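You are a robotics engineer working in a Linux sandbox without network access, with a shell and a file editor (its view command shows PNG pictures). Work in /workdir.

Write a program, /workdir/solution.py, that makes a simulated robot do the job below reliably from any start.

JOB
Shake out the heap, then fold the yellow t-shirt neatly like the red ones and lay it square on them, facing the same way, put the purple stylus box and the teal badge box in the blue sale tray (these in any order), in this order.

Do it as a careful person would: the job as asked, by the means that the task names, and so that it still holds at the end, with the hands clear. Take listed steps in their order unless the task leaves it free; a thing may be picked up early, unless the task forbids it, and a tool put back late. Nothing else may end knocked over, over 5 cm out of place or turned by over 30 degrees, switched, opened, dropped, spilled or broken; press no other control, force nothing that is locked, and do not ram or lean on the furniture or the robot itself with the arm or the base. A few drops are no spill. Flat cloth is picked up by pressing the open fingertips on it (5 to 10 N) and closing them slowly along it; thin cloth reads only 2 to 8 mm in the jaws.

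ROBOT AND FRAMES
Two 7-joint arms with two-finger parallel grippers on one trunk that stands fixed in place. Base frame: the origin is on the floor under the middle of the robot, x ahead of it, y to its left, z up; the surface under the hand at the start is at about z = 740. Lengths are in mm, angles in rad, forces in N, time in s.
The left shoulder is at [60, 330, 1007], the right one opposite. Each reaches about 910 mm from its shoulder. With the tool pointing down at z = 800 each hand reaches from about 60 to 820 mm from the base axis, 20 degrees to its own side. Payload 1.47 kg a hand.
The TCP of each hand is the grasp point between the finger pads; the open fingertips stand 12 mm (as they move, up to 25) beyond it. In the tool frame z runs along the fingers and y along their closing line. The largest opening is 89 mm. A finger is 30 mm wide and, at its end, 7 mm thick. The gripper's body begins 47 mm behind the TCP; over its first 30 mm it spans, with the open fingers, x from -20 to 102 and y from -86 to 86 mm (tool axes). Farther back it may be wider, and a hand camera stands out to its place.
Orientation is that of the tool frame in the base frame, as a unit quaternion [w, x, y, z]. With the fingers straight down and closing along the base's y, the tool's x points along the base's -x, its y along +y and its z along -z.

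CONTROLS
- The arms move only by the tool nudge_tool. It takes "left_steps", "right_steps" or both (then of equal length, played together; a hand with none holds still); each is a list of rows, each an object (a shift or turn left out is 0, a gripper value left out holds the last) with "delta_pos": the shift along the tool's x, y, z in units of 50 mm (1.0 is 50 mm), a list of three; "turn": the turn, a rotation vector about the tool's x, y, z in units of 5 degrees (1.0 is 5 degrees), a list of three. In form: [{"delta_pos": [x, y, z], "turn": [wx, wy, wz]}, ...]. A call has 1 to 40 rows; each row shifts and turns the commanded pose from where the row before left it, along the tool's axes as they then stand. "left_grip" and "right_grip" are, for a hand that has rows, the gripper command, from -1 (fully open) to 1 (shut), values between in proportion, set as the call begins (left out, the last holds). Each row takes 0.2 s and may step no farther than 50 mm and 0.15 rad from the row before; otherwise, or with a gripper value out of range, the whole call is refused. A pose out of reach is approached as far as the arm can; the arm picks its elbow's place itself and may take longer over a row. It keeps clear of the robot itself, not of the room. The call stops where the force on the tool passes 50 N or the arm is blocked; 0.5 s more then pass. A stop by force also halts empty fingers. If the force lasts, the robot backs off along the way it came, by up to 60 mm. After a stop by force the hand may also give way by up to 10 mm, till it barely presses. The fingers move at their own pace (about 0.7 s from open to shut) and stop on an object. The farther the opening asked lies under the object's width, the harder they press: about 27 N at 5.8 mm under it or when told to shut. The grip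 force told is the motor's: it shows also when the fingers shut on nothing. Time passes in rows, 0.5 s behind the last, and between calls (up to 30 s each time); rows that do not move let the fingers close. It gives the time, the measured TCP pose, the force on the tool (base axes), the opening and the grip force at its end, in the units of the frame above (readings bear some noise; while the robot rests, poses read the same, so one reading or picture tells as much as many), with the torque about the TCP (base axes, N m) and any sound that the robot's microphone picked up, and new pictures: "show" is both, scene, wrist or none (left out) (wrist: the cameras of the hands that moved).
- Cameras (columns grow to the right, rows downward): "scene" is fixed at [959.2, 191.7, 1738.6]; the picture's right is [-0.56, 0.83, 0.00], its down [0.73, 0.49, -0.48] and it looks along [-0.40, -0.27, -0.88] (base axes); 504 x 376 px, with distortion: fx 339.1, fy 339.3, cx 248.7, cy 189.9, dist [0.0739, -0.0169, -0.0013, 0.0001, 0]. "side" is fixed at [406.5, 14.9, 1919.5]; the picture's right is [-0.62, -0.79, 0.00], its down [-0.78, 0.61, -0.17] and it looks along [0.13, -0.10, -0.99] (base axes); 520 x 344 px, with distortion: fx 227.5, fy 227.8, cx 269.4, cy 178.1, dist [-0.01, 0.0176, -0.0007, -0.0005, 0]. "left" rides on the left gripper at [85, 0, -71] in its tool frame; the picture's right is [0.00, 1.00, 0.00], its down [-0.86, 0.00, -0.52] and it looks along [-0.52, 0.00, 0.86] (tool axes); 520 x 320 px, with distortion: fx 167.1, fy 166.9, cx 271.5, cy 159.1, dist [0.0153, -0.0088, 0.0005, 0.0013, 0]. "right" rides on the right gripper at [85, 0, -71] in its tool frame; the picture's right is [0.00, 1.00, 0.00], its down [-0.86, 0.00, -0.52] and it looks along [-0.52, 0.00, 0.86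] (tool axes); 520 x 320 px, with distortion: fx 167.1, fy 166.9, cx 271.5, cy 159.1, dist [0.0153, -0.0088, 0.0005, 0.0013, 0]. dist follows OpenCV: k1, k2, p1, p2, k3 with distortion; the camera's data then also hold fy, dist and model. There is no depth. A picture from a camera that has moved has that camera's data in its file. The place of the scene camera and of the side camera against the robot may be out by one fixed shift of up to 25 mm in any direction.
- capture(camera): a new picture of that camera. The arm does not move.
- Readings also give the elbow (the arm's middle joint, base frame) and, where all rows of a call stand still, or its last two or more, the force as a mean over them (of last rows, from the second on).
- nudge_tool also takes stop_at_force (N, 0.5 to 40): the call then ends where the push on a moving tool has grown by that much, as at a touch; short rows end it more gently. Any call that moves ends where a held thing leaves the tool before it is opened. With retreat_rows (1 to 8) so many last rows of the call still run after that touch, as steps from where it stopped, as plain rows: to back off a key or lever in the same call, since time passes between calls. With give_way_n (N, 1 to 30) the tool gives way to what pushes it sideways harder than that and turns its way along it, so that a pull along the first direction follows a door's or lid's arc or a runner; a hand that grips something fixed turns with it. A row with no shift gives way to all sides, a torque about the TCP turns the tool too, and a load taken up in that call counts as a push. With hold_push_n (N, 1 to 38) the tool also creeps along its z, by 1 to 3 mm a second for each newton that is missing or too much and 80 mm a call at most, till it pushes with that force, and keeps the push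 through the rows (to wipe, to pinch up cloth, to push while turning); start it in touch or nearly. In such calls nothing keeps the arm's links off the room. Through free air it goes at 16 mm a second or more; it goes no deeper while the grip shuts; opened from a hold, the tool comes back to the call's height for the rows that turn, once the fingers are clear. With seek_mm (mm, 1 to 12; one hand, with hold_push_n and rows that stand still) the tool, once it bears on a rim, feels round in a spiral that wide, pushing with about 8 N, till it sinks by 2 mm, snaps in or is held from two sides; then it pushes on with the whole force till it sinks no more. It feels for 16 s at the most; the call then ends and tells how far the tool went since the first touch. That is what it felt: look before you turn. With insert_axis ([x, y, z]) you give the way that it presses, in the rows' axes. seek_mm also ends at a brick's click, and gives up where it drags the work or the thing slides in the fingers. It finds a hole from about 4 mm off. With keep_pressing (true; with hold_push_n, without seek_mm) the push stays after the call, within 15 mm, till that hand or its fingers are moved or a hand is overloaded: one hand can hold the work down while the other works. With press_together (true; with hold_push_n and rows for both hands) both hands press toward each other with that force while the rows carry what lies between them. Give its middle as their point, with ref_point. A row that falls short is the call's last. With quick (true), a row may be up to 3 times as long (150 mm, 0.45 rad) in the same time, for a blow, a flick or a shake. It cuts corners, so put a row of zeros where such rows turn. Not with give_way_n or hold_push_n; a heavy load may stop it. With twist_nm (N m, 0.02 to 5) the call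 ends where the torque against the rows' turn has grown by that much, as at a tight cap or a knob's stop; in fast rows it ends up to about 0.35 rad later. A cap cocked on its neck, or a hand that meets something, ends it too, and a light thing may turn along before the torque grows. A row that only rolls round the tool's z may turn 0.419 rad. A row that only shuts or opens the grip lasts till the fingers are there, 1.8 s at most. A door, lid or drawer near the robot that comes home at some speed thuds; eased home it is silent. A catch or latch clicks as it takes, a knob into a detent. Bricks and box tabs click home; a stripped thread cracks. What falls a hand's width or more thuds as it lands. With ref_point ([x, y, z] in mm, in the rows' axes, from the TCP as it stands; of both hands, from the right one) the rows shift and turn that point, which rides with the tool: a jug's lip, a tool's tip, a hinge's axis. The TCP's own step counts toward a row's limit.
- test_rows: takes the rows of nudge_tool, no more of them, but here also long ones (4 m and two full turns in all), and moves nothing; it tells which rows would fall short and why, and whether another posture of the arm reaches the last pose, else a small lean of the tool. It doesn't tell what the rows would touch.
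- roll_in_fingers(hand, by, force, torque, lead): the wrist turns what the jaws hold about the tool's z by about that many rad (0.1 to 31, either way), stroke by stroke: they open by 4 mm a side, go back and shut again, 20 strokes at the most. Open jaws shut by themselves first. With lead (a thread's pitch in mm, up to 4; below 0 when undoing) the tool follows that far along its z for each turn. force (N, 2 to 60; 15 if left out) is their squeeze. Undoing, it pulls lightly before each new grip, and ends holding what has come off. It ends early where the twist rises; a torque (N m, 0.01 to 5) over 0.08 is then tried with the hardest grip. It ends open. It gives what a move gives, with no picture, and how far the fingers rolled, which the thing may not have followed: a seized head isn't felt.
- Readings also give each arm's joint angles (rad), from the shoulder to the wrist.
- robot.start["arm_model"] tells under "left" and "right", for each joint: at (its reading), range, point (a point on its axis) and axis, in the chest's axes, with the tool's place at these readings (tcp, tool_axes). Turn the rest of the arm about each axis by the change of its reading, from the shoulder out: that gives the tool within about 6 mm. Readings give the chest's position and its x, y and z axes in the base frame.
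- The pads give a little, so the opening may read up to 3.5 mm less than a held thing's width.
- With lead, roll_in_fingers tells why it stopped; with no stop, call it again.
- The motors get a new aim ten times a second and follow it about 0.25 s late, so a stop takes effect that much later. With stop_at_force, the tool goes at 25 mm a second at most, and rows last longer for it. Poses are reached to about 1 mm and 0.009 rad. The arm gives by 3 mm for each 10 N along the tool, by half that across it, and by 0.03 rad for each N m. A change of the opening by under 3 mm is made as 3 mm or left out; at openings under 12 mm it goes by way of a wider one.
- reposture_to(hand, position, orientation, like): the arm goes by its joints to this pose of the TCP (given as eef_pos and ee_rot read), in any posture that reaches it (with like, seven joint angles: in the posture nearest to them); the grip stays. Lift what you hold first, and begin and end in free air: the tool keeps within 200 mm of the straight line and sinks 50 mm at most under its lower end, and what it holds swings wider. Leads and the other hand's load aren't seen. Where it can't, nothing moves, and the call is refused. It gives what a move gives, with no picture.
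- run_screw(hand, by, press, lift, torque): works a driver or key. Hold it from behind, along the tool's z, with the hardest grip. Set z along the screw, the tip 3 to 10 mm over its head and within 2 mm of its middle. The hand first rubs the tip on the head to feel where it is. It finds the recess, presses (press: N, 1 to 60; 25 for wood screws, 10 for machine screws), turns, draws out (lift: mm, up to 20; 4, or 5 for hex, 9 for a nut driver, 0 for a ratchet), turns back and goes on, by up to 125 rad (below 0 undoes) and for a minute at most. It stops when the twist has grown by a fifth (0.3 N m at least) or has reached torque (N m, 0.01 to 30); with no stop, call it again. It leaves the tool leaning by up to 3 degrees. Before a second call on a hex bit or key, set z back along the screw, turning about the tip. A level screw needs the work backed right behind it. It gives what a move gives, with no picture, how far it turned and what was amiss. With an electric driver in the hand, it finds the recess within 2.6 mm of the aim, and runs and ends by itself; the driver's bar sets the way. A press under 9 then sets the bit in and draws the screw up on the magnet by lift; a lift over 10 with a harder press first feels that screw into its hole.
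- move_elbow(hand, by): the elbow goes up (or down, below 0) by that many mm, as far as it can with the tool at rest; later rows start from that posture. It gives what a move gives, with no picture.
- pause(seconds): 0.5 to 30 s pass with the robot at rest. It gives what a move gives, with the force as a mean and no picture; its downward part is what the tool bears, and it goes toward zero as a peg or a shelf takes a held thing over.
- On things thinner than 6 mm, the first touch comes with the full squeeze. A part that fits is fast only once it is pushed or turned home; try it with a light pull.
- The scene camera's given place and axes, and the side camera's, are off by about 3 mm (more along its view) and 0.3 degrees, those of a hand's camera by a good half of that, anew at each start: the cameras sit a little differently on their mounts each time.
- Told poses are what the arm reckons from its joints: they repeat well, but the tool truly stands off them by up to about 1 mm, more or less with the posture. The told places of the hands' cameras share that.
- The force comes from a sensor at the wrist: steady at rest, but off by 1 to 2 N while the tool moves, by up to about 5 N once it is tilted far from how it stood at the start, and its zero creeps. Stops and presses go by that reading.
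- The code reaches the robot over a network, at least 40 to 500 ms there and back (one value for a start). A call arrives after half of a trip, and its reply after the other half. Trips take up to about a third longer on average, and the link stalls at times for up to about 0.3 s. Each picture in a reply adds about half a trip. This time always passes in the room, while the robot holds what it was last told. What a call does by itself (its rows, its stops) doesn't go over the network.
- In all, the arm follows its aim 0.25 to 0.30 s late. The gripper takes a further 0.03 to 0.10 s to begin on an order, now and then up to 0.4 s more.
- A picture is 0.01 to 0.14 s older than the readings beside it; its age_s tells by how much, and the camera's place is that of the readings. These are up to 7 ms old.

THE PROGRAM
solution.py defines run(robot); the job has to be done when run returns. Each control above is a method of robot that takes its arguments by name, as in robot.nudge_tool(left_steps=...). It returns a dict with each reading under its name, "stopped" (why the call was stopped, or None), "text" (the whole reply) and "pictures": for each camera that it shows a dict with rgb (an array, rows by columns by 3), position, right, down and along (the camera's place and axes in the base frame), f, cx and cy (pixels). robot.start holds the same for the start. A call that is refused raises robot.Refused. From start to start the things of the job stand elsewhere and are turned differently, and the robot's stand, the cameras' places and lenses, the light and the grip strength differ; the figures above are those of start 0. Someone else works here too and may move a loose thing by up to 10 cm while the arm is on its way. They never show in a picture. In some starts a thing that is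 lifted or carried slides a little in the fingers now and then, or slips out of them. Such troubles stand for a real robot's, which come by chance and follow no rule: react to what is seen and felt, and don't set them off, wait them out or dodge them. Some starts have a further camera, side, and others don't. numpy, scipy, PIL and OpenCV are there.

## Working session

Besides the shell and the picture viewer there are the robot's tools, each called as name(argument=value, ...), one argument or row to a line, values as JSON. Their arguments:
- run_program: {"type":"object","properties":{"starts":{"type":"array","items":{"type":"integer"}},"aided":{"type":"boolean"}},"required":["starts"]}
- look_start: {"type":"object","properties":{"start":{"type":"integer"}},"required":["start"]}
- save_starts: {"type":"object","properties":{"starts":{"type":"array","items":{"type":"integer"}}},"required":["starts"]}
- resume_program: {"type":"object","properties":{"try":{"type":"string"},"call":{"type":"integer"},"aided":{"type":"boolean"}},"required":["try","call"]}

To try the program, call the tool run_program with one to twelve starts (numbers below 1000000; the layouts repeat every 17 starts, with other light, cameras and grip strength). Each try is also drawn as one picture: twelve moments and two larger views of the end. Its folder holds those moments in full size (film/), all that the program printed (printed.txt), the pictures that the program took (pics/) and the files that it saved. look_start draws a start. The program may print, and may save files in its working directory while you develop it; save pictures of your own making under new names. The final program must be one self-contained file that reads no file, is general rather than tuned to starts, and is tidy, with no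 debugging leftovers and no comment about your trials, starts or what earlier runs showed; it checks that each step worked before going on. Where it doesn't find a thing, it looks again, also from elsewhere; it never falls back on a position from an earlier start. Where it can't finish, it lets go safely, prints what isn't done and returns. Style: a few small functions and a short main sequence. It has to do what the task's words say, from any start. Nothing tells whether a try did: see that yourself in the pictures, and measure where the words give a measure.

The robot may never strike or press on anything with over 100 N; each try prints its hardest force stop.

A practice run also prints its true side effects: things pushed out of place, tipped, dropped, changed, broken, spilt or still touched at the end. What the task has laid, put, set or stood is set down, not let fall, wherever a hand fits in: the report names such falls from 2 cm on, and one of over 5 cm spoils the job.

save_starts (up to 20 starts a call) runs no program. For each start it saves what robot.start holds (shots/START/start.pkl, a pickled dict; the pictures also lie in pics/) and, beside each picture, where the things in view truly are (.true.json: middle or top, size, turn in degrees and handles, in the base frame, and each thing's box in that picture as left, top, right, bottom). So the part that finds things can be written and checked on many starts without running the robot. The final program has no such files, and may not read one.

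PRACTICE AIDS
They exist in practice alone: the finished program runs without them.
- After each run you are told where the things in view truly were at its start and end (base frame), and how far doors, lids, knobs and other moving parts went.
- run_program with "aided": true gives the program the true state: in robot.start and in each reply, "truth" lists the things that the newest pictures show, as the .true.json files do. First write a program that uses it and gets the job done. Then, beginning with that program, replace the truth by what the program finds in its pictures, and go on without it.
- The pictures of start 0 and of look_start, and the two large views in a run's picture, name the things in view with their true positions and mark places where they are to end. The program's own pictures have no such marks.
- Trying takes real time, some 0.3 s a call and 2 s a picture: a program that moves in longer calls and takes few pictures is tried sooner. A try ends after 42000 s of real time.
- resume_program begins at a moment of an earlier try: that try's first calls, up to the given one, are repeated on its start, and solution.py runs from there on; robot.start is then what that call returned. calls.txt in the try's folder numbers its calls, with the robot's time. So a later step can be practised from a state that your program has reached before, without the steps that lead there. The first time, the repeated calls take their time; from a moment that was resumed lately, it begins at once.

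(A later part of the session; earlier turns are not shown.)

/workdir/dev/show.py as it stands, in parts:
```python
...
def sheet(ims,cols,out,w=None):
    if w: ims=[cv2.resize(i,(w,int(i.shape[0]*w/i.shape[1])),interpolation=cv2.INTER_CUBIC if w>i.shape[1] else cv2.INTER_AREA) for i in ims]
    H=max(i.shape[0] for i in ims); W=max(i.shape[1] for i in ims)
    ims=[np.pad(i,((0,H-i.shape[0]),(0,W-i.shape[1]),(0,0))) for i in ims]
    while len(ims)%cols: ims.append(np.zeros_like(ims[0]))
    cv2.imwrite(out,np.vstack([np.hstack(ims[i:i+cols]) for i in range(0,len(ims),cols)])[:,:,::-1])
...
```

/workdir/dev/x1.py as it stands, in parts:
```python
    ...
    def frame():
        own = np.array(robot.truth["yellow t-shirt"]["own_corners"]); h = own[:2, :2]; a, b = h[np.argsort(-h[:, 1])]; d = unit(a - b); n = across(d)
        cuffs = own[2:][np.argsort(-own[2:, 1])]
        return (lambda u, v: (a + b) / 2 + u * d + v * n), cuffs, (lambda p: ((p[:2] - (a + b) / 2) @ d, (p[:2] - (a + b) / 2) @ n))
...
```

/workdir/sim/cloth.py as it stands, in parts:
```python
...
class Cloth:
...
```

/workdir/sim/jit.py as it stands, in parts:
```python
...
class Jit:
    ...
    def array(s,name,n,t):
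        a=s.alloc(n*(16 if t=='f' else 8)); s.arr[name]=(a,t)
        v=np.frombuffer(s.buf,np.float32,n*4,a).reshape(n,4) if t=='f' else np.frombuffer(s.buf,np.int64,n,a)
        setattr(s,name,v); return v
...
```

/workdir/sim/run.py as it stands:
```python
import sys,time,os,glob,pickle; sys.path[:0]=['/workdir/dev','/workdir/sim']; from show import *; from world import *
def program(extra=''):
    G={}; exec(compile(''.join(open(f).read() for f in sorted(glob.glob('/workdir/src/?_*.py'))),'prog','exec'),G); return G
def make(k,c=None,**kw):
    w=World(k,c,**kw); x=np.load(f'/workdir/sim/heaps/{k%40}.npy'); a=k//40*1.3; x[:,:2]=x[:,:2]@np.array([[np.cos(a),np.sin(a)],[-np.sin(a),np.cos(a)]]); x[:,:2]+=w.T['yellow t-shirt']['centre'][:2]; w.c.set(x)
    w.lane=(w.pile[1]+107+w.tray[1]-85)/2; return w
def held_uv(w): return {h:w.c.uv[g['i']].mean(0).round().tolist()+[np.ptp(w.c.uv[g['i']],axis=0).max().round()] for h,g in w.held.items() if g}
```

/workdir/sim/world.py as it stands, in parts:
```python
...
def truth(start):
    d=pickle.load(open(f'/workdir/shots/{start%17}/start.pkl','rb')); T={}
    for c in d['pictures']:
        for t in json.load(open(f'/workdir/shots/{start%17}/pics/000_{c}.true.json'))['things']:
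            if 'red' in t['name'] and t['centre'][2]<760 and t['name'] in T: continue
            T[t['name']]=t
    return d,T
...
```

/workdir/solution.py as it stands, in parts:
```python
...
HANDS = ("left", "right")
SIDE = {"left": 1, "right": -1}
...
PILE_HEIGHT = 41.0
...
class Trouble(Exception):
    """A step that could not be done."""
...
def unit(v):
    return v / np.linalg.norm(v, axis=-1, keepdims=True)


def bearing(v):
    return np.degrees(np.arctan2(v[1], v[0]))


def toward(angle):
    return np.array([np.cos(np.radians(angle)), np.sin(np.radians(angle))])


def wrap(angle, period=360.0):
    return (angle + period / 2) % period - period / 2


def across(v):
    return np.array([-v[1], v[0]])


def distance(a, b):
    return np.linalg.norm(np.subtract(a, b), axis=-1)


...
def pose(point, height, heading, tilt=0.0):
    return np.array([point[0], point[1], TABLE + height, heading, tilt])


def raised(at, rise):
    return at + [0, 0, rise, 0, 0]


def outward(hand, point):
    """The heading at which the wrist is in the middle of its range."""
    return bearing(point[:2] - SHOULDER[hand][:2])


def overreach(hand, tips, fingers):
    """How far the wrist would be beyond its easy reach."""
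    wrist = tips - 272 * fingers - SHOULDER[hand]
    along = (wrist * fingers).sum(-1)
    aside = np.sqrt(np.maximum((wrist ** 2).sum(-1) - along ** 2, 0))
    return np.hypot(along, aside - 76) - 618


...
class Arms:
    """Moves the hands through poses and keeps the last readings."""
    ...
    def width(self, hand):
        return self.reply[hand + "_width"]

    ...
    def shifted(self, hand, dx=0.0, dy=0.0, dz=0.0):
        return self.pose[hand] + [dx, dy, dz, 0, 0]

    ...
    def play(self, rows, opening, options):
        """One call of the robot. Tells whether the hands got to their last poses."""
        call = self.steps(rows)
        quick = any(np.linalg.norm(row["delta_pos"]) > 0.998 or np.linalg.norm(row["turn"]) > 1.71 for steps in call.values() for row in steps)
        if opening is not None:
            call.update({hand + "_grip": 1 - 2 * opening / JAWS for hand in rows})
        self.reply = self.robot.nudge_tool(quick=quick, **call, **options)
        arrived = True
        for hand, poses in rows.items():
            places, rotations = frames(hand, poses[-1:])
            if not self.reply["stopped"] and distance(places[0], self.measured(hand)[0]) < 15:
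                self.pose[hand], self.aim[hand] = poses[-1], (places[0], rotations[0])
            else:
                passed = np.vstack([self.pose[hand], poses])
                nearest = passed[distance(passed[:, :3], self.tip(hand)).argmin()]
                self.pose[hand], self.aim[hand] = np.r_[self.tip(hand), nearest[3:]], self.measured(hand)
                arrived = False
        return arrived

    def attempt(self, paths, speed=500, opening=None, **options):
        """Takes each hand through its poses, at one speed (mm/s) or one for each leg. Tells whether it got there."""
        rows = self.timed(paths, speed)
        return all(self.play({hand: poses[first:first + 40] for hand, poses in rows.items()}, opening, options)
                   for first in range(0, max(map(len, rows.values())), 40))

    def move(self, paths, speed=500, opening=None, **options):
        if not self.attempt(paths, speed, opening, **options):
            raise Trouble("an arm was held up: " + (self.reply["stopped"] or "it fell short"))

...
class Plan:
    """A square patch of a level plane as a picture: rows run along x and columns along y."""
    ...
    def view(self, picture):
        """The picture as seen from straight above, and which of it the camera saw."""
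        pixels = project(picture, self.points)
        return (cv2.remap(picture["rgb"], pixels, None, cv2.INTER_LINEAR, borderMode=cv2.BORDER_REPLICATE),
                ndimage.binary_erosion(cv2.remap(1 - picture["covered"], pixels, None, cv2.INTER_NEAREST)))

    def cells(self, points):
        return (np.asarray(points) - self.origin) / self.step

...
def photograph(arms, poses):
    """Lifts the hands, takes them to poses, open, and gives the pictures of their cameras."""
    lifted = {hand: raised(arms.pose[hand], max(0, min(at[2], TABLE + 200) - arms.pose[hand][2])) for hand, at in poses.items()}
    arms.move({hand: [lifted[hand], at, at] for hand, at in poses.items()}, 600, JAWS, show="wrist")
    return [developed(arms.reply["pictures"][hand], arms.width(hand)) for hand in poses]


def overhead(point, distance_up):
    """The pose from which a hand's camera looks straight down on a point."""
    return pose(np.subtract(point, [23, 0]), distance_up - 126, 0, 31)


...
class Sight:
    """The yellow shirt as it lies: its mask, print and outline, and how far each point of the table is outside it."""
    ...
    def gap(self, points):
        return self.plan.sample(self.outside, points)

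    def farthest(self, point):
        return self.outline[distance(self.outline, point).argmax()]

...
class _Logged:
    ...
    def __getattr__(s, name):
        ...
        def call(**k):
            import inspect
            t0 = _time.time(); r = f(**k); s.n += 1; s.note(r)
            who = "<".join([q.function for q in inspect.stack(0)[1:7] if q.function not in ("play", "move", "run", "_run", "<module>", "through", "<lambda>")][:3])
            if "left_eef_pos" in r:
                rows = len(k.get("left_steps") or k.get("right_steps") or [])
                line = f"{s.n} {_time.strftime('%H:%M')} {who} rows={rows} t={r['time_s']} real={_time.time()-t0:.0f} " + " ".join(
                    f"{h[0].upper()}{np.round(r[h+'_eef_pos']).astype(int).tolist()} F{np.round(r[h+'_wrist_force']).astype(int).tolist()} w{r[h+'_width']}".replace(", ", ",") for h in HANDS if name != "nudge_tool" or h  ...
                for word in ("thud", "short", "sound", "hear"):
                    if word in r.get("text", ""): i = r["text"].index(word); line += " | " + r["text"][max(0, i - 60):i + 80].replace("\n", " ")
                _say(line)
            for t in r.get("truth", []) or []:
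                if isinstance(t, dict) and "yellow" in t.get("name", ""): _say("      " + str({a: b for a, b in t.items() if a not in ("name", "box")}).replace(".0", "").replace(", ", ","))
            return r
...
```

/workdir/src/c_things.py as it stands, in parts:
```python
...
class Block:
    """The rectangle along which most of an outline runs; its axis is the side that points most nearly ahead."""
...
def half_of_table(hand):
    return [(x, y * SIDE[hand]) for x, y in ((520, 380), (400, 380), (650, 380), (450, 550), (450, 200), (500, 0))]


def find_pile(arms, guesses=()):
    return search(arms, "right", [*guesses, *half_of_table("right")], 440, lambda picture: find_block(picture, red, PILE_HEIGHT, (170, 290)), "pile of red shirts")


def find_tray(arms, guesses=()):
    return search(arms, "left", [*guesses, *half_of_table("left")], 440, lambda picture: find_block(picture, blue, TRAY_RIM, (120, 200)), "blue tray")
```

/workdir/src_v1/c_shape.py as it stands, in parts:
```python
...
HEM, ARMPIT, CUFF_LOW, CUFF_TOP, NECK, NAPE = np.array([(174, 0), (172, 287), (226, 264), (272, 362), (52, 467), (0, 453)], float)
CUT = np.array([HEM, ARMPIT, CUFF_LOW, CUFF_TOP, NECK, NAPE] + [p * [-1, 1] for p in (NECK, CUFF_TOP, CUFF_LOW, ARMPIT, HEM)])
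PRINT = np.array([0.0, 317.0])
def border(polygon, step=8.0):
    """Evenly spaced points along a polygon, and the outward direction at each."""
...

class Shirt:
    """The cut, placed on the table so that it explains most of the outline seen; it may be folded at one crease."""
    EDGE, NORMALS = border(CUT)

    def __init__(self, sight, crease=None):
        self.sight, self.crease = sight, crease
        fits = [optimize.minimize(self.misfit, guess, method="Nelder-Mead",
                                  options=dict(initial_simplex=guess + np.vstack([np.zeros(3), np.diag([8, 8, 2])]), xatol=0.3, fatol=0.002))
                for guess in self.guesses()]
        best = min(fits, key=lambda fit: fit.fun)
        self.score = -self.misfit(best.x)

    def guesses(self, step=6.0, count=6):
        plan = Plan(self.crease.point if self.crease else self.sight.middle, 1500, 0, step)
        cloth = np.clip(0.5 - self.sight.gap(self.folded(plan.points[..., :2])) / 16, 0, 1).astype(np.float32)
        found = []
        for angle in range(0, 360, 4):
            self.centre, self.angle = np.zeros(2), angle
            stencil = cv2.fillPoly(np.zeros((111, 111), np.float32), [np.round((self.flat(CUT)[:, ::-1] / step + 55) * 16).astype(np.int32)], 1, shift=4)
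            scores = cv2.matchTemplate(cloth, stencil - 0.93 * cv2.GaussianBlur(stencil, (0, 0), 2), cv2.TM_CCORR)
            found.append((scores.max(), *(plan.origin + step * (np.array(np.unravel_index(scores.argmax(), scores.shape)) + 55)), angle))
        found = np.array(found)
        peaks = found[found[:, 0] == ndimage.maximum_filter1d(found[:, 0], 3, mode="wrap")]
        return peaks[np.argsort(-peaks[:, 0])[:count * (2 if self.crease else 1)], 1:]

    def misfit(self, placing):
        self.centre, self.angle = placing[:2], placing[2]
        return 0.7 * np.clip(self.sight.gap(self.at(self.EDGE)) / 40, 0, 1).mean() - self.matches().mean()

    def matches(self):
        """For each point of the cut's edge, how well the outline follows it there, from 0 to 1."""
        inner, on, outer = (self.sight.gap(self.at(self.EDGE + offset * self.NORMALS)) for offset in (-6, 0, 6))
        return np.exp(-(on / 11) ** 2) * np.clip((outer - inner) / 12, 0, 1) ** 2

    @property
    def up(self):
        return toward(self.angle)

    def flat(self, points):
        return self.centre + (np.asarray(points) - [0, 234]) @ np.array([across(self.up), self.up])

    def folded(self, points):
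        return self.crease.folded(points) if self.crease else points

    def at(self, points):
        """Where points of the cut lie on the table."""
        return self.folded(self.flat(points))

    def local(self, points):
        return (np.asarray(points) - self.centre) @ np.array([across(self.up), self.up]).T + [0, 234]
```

```bash
cd /workdir; python3 - <<'E'
s=open('src/c_things.py').read()
s=s.replace("((520, 380), (400, 380), (650, 380), (450, 550), (450, 200), (500, 0))","((410, 400), (530, 380), (380, 540), (400, 240), (650, 400), (500, 0))")
open('src/c_things.py','w').write(s)
s=open('src/c_shape.py').read()
a=s.index('class Shirt')
s=s[:a]+'''class Shirt:
    """The cut, from its hem up to a length, placed on the table where it explains most of the outline seen."""

    def __init__(self, sight, length=500.0, crease=None):
        self.sight, self.length, self.crease = sight, length, crease
        edge, normals = border(CUT)
        self.edge, self.normals = edge[edge[:, 1] < length], normals[edge[:, 1] < length]
        self.pivot = np.array([0, min(length, NECK[1]) / 2])
        fits = [optimize.minimize(self.misfit, guess, method="Nelder-Mead",
                                  options=dict(initial_simplex=guess + np.vstack([np.zeros(3), np.diag([8, 8, 2])]), xatol=0.3, fatol=0.002))
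                for guess in self.guesses()]
        self.score = -self.misfit(min(fits, key=lambda fit: fit.fun).x)

    def guesses(self, step=6.0, count=8):
        plan, patch = Plan(self.crease.point if self.crease else self.sight.middle, 1500, 0, step), Plan([0, 0], 111 * step, 0, step)
        cloth = np.clip(0.5 - self.sight.gap(self.folded(plan.points[..., :2])) / 16, 0, 1).astype(np.float32)
        found = []
        for angle in range(0, 360, 4):
            self.centre, self.angle = np.zeros(2), angle
            shape = cv2.fillPoly(np.zeros(patch.x.shape, np.float32), [np.int32(patch.cells(self.flat(CUT))[:, ::-1] * 16)], 1, shift=4)
            stencil = (shape - 0.93 * cv2.GaussianBlur(shape, (0, 0), 2)) * (self.local(patch.points[..., :2])[..., 1] < self.length)
            scores = cv2.matchTemplate(cloth, stencil, cv2.TM_CCORR)
            found.append((scores.max(), *(plan.origin - patch.origin + step * np.array(np.unravel_index(scores.argmax(), scores.shape))), angle))
        found = np.array(found)
        peaks = found[found[:, 0] == ndimage.maximum_filter1d(found[:, 0], 3, mode="wrap")]
        return peaks[np.argsort(-peaks[:, 0])[:count], 1:]

    def misfit(self, placing):
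        self.centre, self.angle = placing[:2], placing[2]
        return 0.7 * np.clip(self.sight.gap(self.at(self.edge)) / 40, 0, 1).mean() - self.matches().mean()

    def matches(self):
        """For each point of the cut's edge, how well the outline follows it there, from 0 to 1."""
        inner, on, outer = (self.sight.gap(self.at(self.edge + offset * self.normals)) for offset in (-6, 0, 6))
        return np.exp(-(on / 11) ** 2) * np.clip((outer - inner) / 12, 0, 1) ** 2

    @property
    def axes(self):
        return np.array([toward(self.angle + 90), toward(self.angle)])

    def flat(self, points):
        return self.centre + (np.asarray(points) - self.pivot) @ self.axes

    def folded(self, points):
        return self.crease.folded(points) if self.crease else points

    def at(self, points):
        """Where points of the cut lie on the table."""
        return self.folded(self.flat(points))

    def local(self, points):
        return (np.asarray(points) - self.centre) @ self.axes.T + self.pivot

    def extreme(self, direction, around, radius):
        """Of the outline near a point of the cut, the point that lies farthest in a direction; all in the cut's frame."""
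        outline = self.local(self.sight.outline)
        gaps = distance(outline, around)
        near = outline[gaps < max(radius, gaps.min() + 5)]
        return near[(near @ direction).argmax()]

    def shows_print(self):
        ink = self.local(self.sight.plan.points[self.sight.ink][:, :2])
        return (distance(ink, PRINT) < 75).sum() * self.sight.plan.step ** 2 > 1500

'''
open('src/c_shape.py','w').write(s)
E
cat > src/d_grip.py <<'E'

# ---------------------------------------------------------------- handling cloth

def heading_for(hand, point, heading, turn=0.0):
    """The heading, or its opposite, that leaves the wrist most room for a turn to come."""
    best = outward(hand, point) - turn / 2
    return best + wrap(heading - best, 180)


def tilted(point, height, heading, tilt):
    """The pose whose fingertips, tilted about the jaws' line, meet a point with their lower corners."""
    return pose(point + 8 * np.clip(tilt / 15, -1, 1) * toward(heading), height + 13 * abs(np.sin(np.radians(tilt))), heading, tilt)


def pinch_pose(hand, point, heading, height=0.0):
    """Both fingertips level on the cloth; a far point is reached by tilting, and by swinging the jaws if need be."""
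    off = wrap(heading - outward(hand, point), 180)
    for limit in (90, 60, 45, 30, 15, 0):
        swung = heading - off + np.clip(off, -limit, limit)
        way = np.sign(np.cos(np.radians(swung - outward(hand, point))))
        for tilt in range(0, 41 if limit == 0 else 21, 2):
            at = tilted(point, height, swung, way * tilt)
            if overreach(hand, at[:3], np.r_[toward(swung) * np.sin(np.radians(at[4])), -np.cos(np.radians(tilt))]) < 0:
                return at
    raise Trouble("the cloth lies out of reach")


def tip_grip(hand, sight, point, turn=0.0):
    """The pose whose jaws straddle a tip of the outline."""
    inward = sight.inward(point)
    return pinch_pose(hand, point + 20 * inward, heading_for(hand, point, bearing(inward), turn), 1)


def pinch(arms, grips, opening=44, above=120):
    """Presses the parted fingertips on the cloth and shuts them."""
    arms.move({hand: [raised(at, above), raised(at, 50), raised(at, 8), at] for hand, at in grips.items()}, [550, 400, 220, 60], opening)
    arms.move({hand: [at, raised(at, 12)] for hand, at in grips.items()}, 100, 0)
    check_cloth(arms, grips)


def check_cloth(arms, hands):
    if any(arms.width(hand) < 0.8 for hand in hands):
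        raise Trouble("the cloth is not in the fingers")


def carry(arms, stations, speed):
    """Takes the hands through stations, each a pose for every hand, and checks that they still hold the cloth."""
    arms.move({hand: [station[hand] for station in stations] for hand in stations[0]}, speed)
    check_cloth(arms, stations[0])


def release(arms, hands, opening=44):
    arms.move({hand: [arms.pose[hand], arms.pose[hand], arms.shifted(hand, dz=90)] for hand in hands}, [100, 100, 350], opening)


def fold_over(arms, grips, ends, opening=44):
    """Carries pinched cloth over in an arc and lets go of it with a sweep onward, so that it lies flat."""
    pinch(arms, grips, opening)
    ways = {hand: ends[hand] - arms.pose[hand] for hand in grips}
    carry(arms, [{hand: raised(arms.pose[hand] + share * way, 0.36 * np.hypot(*way[:2]) * abs(np.sin(np.pi * share)) ** 0.8) for hand, way in ways.items()}
                 for share in np.linspace(0.2, 1, 5)], 220)
    arms.move({hand: [arms.shifted(hand, *(step * unit(way[:2])), rise) for step, rise in ((18, 0), (40, 4), (45, 90))] for hand, way in ways.items()},
              [45, 100, 350], 36)


class Line:
    """Two hands that hold the cloth at two points; the line runs from the right one to the left one."""

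    def __init__(self, grips):
        self.grips = grips
        left, right = grips["left"][:2], grips["right"][:2]
        self.middle, self.span, self.angle = (left + right) / 2, distance(left, right), 90 + wrap(bearing(left - right) - 90)

    def at(self, x, y, height, angle=90.0):
        return {hand: pose([x, y] + SIDE[hand] * self.span / 2 * toward(angle), height, grip[3] + angle - self.angle) for hand, grip in self.grips.items()}

    def rising(self, x, y, height, angle=90.0):
        """Stations from where it was taken up to a place in the air."""
        start, end = np.r_[self.middle, 130, self.angle], np.array([x, y, height, angle])
        return [self.at(*(start + share * (end - start))) for share in np.linspace(0, 1, 4)]

    def shaking(self, start, end, y, height):
        return [self.at(x, y, height - 130 * (k % 2)) for k, x in enumerate(np.linspace(start, end, 5))]


def look_at_shirt(arms, room, height=4):
    return Sight(photograph(arms, {hand: pose([room.near + 210, room.line + 130 * SIDE[hand]], 385, 0, 18) for hand in HANDS}),
                 [room.near + 300, room.lane], 950, height)

E
cat > src/d_open.py <<'E'

# ---------------------------------------------------------------- shaking out

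class Room:
    """The free lane of the table between the pile and the tray: its near end, its middle and the line to fold on."""

    def __init__(self, pile, tray):
        self.pile = pile
        self.near = pile.middle[0] - pile.length / 2 - 32
        self.lane = (pile.middle[1] + tray.middle[1]) / 2 + 10
        self.line = np.clip(0, pile.middle[1] + 395, tray.middle[1] - 295)


def hang_and_trail(arms, room, hand, grip):
    """Lifts the shirt by one point, shakes it and trails it over the lane."""
    start, end = [room.near + 450, room.lane - 150 * SIDE[hand]], np.array([room.near + 130, room.lane + 150 * SIDE[hand]])
    pinch(arms, {hand: grip}, above=170)
    heading = outward(hand, end) + np.clip(grip[3] - outward(hand, grip), -100, 100)
    top = pose([room.near + 330, room.lane - 60 * SIDE[hand]], 620, heading)
    carry(arms, [{hand: at} for at in (raised(grip, 300), raised(grip, 450), top, raised(top, -130), top, raised(top, -130), top,
                                       pose(start, 540, heading), pose(end, 20, heading))], [400, 600, 600, 700, 700, 700, 700, 400, 400])
    release(arms, [hand])
    return [end]


def spread(arms, room, grips):
    """Lifts the shirt by two points, pulls it taut, shakes it and lays it toward the robot. Gives the points' new places."""
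    pinch(arms, grips)
    line, x, y = Line(grips), room.near + 330, room.lane
    carry(arms, line.rising(x, y, 520), 550)
    line.span = 640
    arms.attempt(line.at(x, y, 520), 25, stop_at_force=2.5)
    line.span = distance(arms.tip("left"), arms.tip("right")) - 22
    stations = line.shaking(x, x + 170, y, 540) + [line.at(x + 175, y, 490), line.at(x - 120, y, 170)]
    line.span = min(line.span - 10, 480)
    carry(arms, stations + [line.at(x - 260, y, 8)], [700] * 5 + [130, 330, 300])
    release(arms, HANDS)
    return [arms.pose[hand][:2] for hand in HANDS]


def next_pair(sight, ends):
    """Grips on the tip that hung lowest and on the held point farthest from it."""
    if len(ends) == 2:
        low = sight.outline[(np.abs((sight.outline - ends[0]) @ across(unit(ends[1] - ends[0])))).argmax()]
    else:
        low = sight.farthest(ends[0] if ends else sight.middle)
    right, left = sorted((low, sight.farthest(low)), key=lambda point: point[1])
    turn = wrap(90 - bearing(left - right))
    return {"left": tip_grip("left", sight, left, turn), "right": tip_grip("right", sight, right, turn)}


def hem_grips(hem, way, turn):
    """Grips just inside the hem's corners; way is the side of the cut that the left hand takes."""
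    grips = {}
    for hand in HANDS:
        side = way * SIDE[hand]
        point = hem.at(hem.extreme([side, -1], HEM * side, 35) + [-19 * side, 6])
        grips[hand] = pinch_pose(hand, point, heading_for(hand, point, hem.angle + 90, turn), 0)
    return grips


def lay_from_hem(arms, room, grips):
    """Shakes the shirt by its hem and lays it away from the robot."""
    pinch(arms, grips)
    line, x, y = Line(grips), room.near, room.line
    stations = line.rising(x + 200, y, 520)
    line.span = 320
    stations += line.shaking(x + 170, x - 10, y, 590) + [line.at(x - 15, y, 505), line.at(x + 42, y, 420), line.at(x + 430, y, 40)]
    line.span = 314
    carry(arms, stations + [line.at(x + 462, y, 10), line.at(x + 462, y, 3)], [550] * 4 + [700] * 5 + [110, 200, 280, 150, 50])
    release(arms, HANDS)


def turn_hem(arms, room, grips, angle):
    """Lays the hem down fore and aft, so that the hands can take its corners the other way round."""
    pinch(arms, grips)
    line, x, way = Line(grips), 510, np.sign(90 - angle)
    line.span = min(line.span, 314)
    y = np.clip(50 * way, room.lane - 120, room.lane + 120)
    carry(arms, line.rising(x, y - 170 * way, 500, angle) + [line.at(x, y - 190 * way, 200, angle), line.at(x, y - 25 * way, 35, angle), line.at(x, y, 3, angle)],
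          [500] * 4 + [350, 280, 100])
    release(arms, HANDS)

E
cat > src/e_fold.py <<'E'

# ---------------------------------------------------------------- folding and stacking

def side_of(hand):
    """The side of the cut that lies toward a hand when the collar is toward the robot."""
    return -SIDE[hand]


def cuff(shirt, side):
    return shirt.extreme([side, 0], [230 * side, 330], 110)


def draw_out_sleeves(arms, shirt):
    """Pinches both cuffs and draws them apart till the sleeves lie straight."""
    grips, ends = {}, {}
    for hand in HANDS:
        side = side_of(hand)
        outline = shirt.local(shirt.sight.outline) * [side, 1]
        tip = cuff(shirt, side) * [side, 1]
        u, v = outline[(outline[:, 0] > tip[0] - 12) & (distance(outline, tip) < 110)].mean(0)
        heading = wrap(shirt.angle - 180) + 90 * SIDE[hand]
        grips[hand] = pose(shirt.at([side * (u - 4), v]), 0.5, heading)
        ends[hand] = pose(shirt.at([side * max(u - 4, 243), np.clip(v, 300, 345)]), 10, heading)
    pinch(arms, grips, 40)
    carry(arms, [{hand: raised(at, 8) for hand, at in ends.items()}, {hand: raised(at, -6) for hand, at in ends.items()}], [110, 70])
    release(arms, HANDS, 40)


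def fold_side(arms, shirt, far, crease):
    """Folds one side onto the back along a line of the cut: one hand takes the hem's corner, the other the sleeve."""
    near, side, ahead = HANDS[far == "left"], side_of(far), wrap(shirt.angle - 180)
    corner = shirt.extreme([side, -1], HEM * side, 45) * [side, 1] + [-6, 22]
    u, v = cuff(shirt, side) * [side, 1]
    sleeve = np.array([min(u - 16, 222), np.clip(v, 330, 362)])
    slant = ahead + 45 * SIDE[far]
    grips = {far: pinch_pose(far, shirt.at(corner * [side, 1]), ahead), near: tilted(shirt.at(sleeve * [side, 1]), 0.5, slant, 20)}
    ends = {far: pinch_pose(far, shirt.at([side * (2 * crease - corner[0] + 17), corner[1]]), ahead, 9),
            near: tilted(shirt.at([side * (2 * crease - sleeve[0] + 14), sleeve[1]]), 9, slant, 20)}
    fold_over(arms, grips, ends)


def fold_in_half(arms, strip, length):
    """Folds the hem end over onto the collar end."""
    inset = strip.width / 2 - 28
    grips = {hand: pinch_pose(hand, strip.at(strip.length / 2 - 6, inset * SIDE[hand]), strip.angle + 90 * SIDE[hand]) for hand in HANDS}
    ends = {hand: pose(strip.at(2 * length - 1.5 * strip.length + 30, inset * SIDE[hand]), 18, strip.angle + 90 * SIDE[hand]) for hand in HANDS}
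    fold_over(arms, grips, ends, 50)


def stack(arms, pack, pile):
    """Lifts the folded shirt by its far edge and rolls it down onto the pile, toward the robot, which turns it face up."""
    inset, hang = pack.width / 2 - 28, pack.length

    def station(block, ahead, height):
        return {hand: tilted(block.at(ahead, inset * SIDE[hand]), height, block.angle - 90, 20 * (hand == "left")) for hand in HANDS}

    pinch(arms, station(pack, hang / 2 - 10, 3), 60)
    top = PILE_HEIGHT + hang + 30
    carry(arms, [station(pack, hang / 2 - 60, 125), station(pack, hang / 2 - 150, hang + 10), station(pack, hang / 2 - 150, top)]
          + [station(pile, hang / 2 + 5, top)] * 3, [220, 250, 250, 300, 300, 300])
    carry(arms, [station(pile, hang / 2 + 5 - hang * back, PILE_HEIGHT + hang * up) for back, up in ((0.02, 0.97), (0.40, 0.68), (0.73, 0.33))]
          + [station(pile, 12 - hang / 2, PILE_HEIGHT + 14)], [120, 170, 170, 130])
    release(arms, HANDS, 56)

E
cat > dev/logger.py <<'E'

import time as _time
class _Logged:
    def __init__(s, robot):
        s._r = robot; s.start = robot.start; s.Refused = robot.Refused; s.n = 0; s.truth = {}; s.note(robot.start)
    def note(s, r):
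        for t in r.get("truth", []) or []:
            if isinstance(t, dict) and not ("red" in t.get("name", "") and t["centre"][2] < 760): s.truth[t["name"]] = t
    def __getattr__(s, name):
        f = getattr(s._r, name)
        def call(**k):
            import inspect
            t0 = _time.time(); r = f(**k); s.n += 1; s.note(r)
            who = "<".join([q.function for q in inspect.stack(0)[1:9] if q.function not in ("play", "move", "attempt", "run", "<module>") and q.function[0] not in "<_"][:3])
            if "left_eef_pos" in r:
                rows = len(k.get("left_steps") or k.get("right_steps") or [])
                line = f"{s.n} {_time.strftime('%H:%M')} {who} rows={rows} t={r['time_s']} real={_time.time()-t0:.0f} " + " ".join(
                    f"{h[0].upper()}{np.round(r[h+'_eef_pos']).astype(int).tolist()} F{np.round(r[h+'_wrist_force']).astype(int).tolist()} w{r[h+'_width']}".replace(", ", ",") for h in HANDS if name != "nudge_tool" or h + "_steps" in k) + (f" STOP {r['stopped'][:110]}" if r["stopped"] else "")
                for word in ("thud", "short", "sound", "hear"):
                    if word in r.get("text", ""): i = r["text"].index(word); line += " | " + r["text"][max(0, i - 60):i + 80].replace("\n", " ")
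                _say(line)
            for t in r.get("truth", []) or []:
                if isinstance(t, dict) and "yellow" in t.get("name", ""): _say("      " + str({a: b for a, b in t.items() if a not in ("name", "box")}).replace(".0", "").replace(", ", ","))
            return r
        return call
def _say(*a):
    open("log.txt", "a").write(" ".join(map(str, a)) + "\n")
def _blk(b): return f"block {np.round(b.middle)} {b.angle:.1f} {b.length:.0f}x{b.width:.0f}"
def _sh(s): return f"shirt {np.round(s.at([0, 0]))} {s.angle:.1f} score {s.score:.2f} print {s.shows_print()} cuffs {np.round(cuff(s, -1))} {np.round(cuff(s, 1))}"

E
cat > dev/x4.py <<'E'

def run(robot):
    robot = _Logged(robot); arms = Arms(robot); pile = find_pile(arms); room = Room(pile, find_tray(arms)); _say(_blk(pile), room.near, room.lane, room.line)
    hem = Shirt(look_at_shirt(arms, room), 130); _say(_sh(hem))
    lay_from_hem(arms, room, hem_grips(hem, -1, wrap(180 - hem.angle)))
    shirt = Shirt(look_at_shirt(arms, room)); _say(_sh(shirt))
    for _ in range(2):
        if min(abs(cuff(shirt, k)[0]) for k in (-1, 1)) > 238: break
        try: draw_out_sleeves(arms, shirt)
        except Trouble as e: _say("TROUBLE", e); release(arms, HANDS)
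        shirt = Shirt(look_at_shirt(arms, room)); _say(_sh(shirt))
    fold_side(arms, shirt, "right", 104)
    shirt.sight = look_at_shirt(arms, room); L = shirt.local(shirt.sight.outline); edge = np.median(L[(L[:, 0] > 0) & (abs(L[:, 1] - 220) < 170), 0]); _say("edge", edge)
    fold_side(arms, shirt, "left", 208 - edge)
    strip = Block(look_at_shirt(arms, room, 8).outline); _say(_blk(strip))
    fold_in_half(arms, strip, 236)
    pack = Block(look_at_shirt(arms, room, 12).outline); _say(_blk(pack))
    stack(arms, pack, pile)
    P = photograph(arms, {"left": pose([450, 200], 285, 0), "right": overhead(pile.middle - [40, 0], 400)})
    _say(_blk(Block(Sight(P[1:], pile.middle, 500, 52).outline)), "pile", _blk(pile))
    photograph(arms, {"right": pose(pile.middle + [60, 170], 130, 90, 0)})
E
cat src/?_*.py dev/logger.py dev/x4.py > solution.py
cat > sim/t5.py <<'E'
from run import *
G={}; exec(open('/workdir/solution.py').read(),G); os.makedirs('/tmp/l',exist_ok=True); os.chdir('/tmp/l'); open('log.txt','w')
c=Cloth(kb=0.004,drag=0.002,ndamp=0.5,seam=0.5); w=make(int(sys.argv[2]),c); ims=[]
if sys.argv[1]=='1': c.flat((w.xe+260,w.lane),170,-1); w.start['time_s']=70
ph=G['photograph']
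def p2(*a,**k):
    r=ph(*a,**k); ims.append(c.view(c=(500,w.lane-150),res=2.6)); return r
G['photograph']=p2
try: G['run'](w)
finally: print(''.join(l for l in open('log.txt') if not l.startswith('   '))); sheet(ims[2:],5,'/workdir/view/a.png')
E
export OMP_NUM_THREADS=1 OPENBLAS_NUM_THREADS=1; time python3 sim/t5.py 1 13 2>&1 | cut -c1-170
```

```text
!! call 11 left pulls [  2. -17.  -1.]
!! call 11 right pulls [-0. 13.  1.]
!! call 19 arms close -3
!! call 21 arms close 0
!! call 25 right pulls [-0. 24.  4.]
!! call 26 left pulls [ -0. -14.  -4.]
!! call 26 right pulls [-0. 42.  7.]
1 14:19 unwind rows=0 t=4 real=0 L[450,330,1050] F[0,0,0] w89.0 R[390,-34,1076] F[0,0,0] w89.0
2 14:19 unwind rows=0 t=8 real=0 L[450,330,1050] F[0,0,0] w89.0 R[450,-330,1050] F[0,0,0] w89.0
3 14:19 photograph<p2<search rows=4 t=9.8 real=0 R[374,-400,1075] F[0,0,0] w89.0
4 14:19 photograph<p2<search rows=3 t=11.4 real=0 R[494,-380,1075] F[0,0,0] w89.0
5 14:19 photograph<p2<search rows=4 t=13.1 real=0 R[344,-540,1075] F[0,0,0] w89.0
6 14:19 photograph<p2<search rows=4 t=14.9 real=0 L[374,400,1075] F[0,0,0] w89.0
7 14:19 photograph<p2<search rows=3 t=16.5 real=0 L[494,380,1075] F[0,0,0] w89.0
block [ 454. -324.] 0.0 228x208 308.41560200142044 82.5 71.0
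8 14:19 photograph<p2<look_at_shirt rows=7 t=18.9 real=0 L[511,201,1149] F[0,0,0] w89.0 R[511,-59,1149] F[0,0,0] w89.0
shirt [780.  47.] 170.3 score 0.87 print False cuffs [-271.  356.] [266. 363.]
9 14:19 pinch<lay_from_hem rows=7 t=21.3 real=0 L[800,200,768] F[0,0,0] w44.0 R[745,-104,768] F[0,0,0] w44.0
10 14:19 pinch<lay_from_hem rows=2 t=23.4 real=2 L[800,200,780] F[-1,-9,0] w4.0 R[745,-104,780] F[1,6,0] w4.0
11 14:19 carry<lay_from_hem rows=37 t=31.8 real=10 L[768,228,768] F[2,-17,-1] w4.0 R[765,-88,767] F[0,13,1] w4.0
12 14:19 release<lay_from_hem rows=4 t=34.4 real=2 L[768,228,858] F[0,0,0] w44.0 R[765,-88,857] F[0,0,0] w44.0
13 14:19 photograph<p2<look_at_shirt rows=7 t=36.8 real=0 L[510,201,1148] F[0,0,0] w89.0 R[510,-59,1148] F[0,0,0] w89.0
shirt [812.  66.] 176.0 score 0.49 print False cuffs [-263.  352.] [248. 326.]
14 14:19 pinch<fold_over<fold_side rows=7 t=39.2 real=0 L[467,-132,768] F[0,0,0] w44.0 R[741,-71,767] F[0,0,0] w44.0
15 14:19 pinch<fold_over<fold_side rows=2 t=41.4 real=2 L[467,-132,780] F[0,0,0] w6.8 R[741,-71,779] F[0,0,0] w5.8
16 14:19 carry<fold_over<fold_side rows=9 t=44.1 real=4 L[482,90,777] F[1,-1,0] w6.8 R[744,-12,777] F[0,0,0] w5.8
17 14:19 fold_over<fold_side rows=6 t=46.3 real=3 L[486,135,867] F[0,0,0] w36.0 R[747,31,866] F[0,0,0] w36.0
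18 14:19 photograph<p2<look_at_shirt rows=5 t=48.3 real=0 L[510,201,1148] F[0,0,0] w89.0 R[510,-59,1148] F[0,0,0] w89.0
edge 93.63519815198931
19 14:19 pinch<fold_over<fold_side rows=8 t=50.9 real=0 L[776,195,767] F[0,0,0] w44.0 R[476,312,768] F[0,0,0] w44.0
20 14:19 pinch<fold_over<fold_side rows=2 t=53.1 real=3 L[776,195,779] F[0,0,0] w5.0 R[476,312,780] F[0,0,0] w4.7
21 14:19 carry<fold_over<fold_side rows=9 t=55.8 real=5 L[776,189,776] F[0,0,0] w5.0 R[462,111,777] F[1,0,0] w4.7
22 14:19 fold_over<fold_side rows=6 t=58.0 real=2 L[772,144,866] F[0,0,0] w36.0 R[459,66,867] F[0,0,0] w36.0
23 14:19 photograph<p2<look_at_shirt rows=5 t=60.0 real=0 L[510,201,1148] F[0,0,0] w89.0 R[510,-59,1148] F[0,0,0] w89.0
block [602. 103.] 1.3 417x200
24 14:19 pinch<fold_over<fold_in_half rows=11 t=63.2 real=0 L[803,180,768] F[0,0,0] w50.0 R[799,32,768] F[0,0,0] w50.0
25 14:20 pinch<fold_over<fold_in_half rows=2 t=65.4 real=3 L[803,180,780] F[1,-6,-2] w4.0 R[799,32,780] F[0,24,4] w8.3
26 14:20 carry<fold_over<fold_in_half rows=12 t=68.7 real=6 L[477,172,783] F[0,-14,-4] w4.0 R[480,28,783] F[0,42,7] w8.3
27 14:20 fold_over<fold_in_half rows=6 t=70.9 real=5 L[432,172,873] F[0,0,0] w36.0 R[435,27,873] F[0,0,0] w36.0
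28 14:20 photograph<p2<look_at_shirt rows=7 t=73.3 real=2 L[510,201,1148] F[0,0,0] w89.0 R[510,-59,1148] F[0,0,0] w89.0
block [502. 101.] 5.9 214x240
29 14:20 pinch<stack rows=8 t=75.9 real=0 L[589,204,771] F[0,0,0] w60.0 R[608,20,768] F[0,0,0] w60.0
30 14:20 pinch<stack rows=2 t=78.1 real=4 L[589,204,783] F[1,-4,-2] w13.4 R[608,20,780] F[0,2,1] w7.8
31 14:20 carry<stack rows=18 t=82.7 real=9 L[563,-228,1051] F[1,-10,-3] w13.4 R[566,-416,1050] F[0,4,2] w7.8
32 14:20 carry<stack rows=12 t=86.0 real=6 L[359,-232,823] F[0,-5,-2] w13.4 R[359,-416,819] F[0,2,1] w7.8
33 14:20 release<stack rows=4 t=88.6 real=5 L[359,-232,913] F[0,0,0] w56.0 R[359,-416,909] F[0,0,0] w56.0
34 14:20 photograph<p2 rows=7 t=91.0 real=5 L[450,200,1050] F[0,0,0] w89.0 R[378,-324,1035] F[0,0,0] w89.0

Traceback (most recent call last):
  File "/workdir/sim/t5.py", line 9, in <module>
    try: G['run'](w)
         ~~~~~~~~^^^
  File "<string>", line 855, in run
  File "<string>", line 277, in __init__
Trouble: the yellow shirt is not in sight
real	1m20.507s
user	1m20.115s
sys	0m0.302s
```

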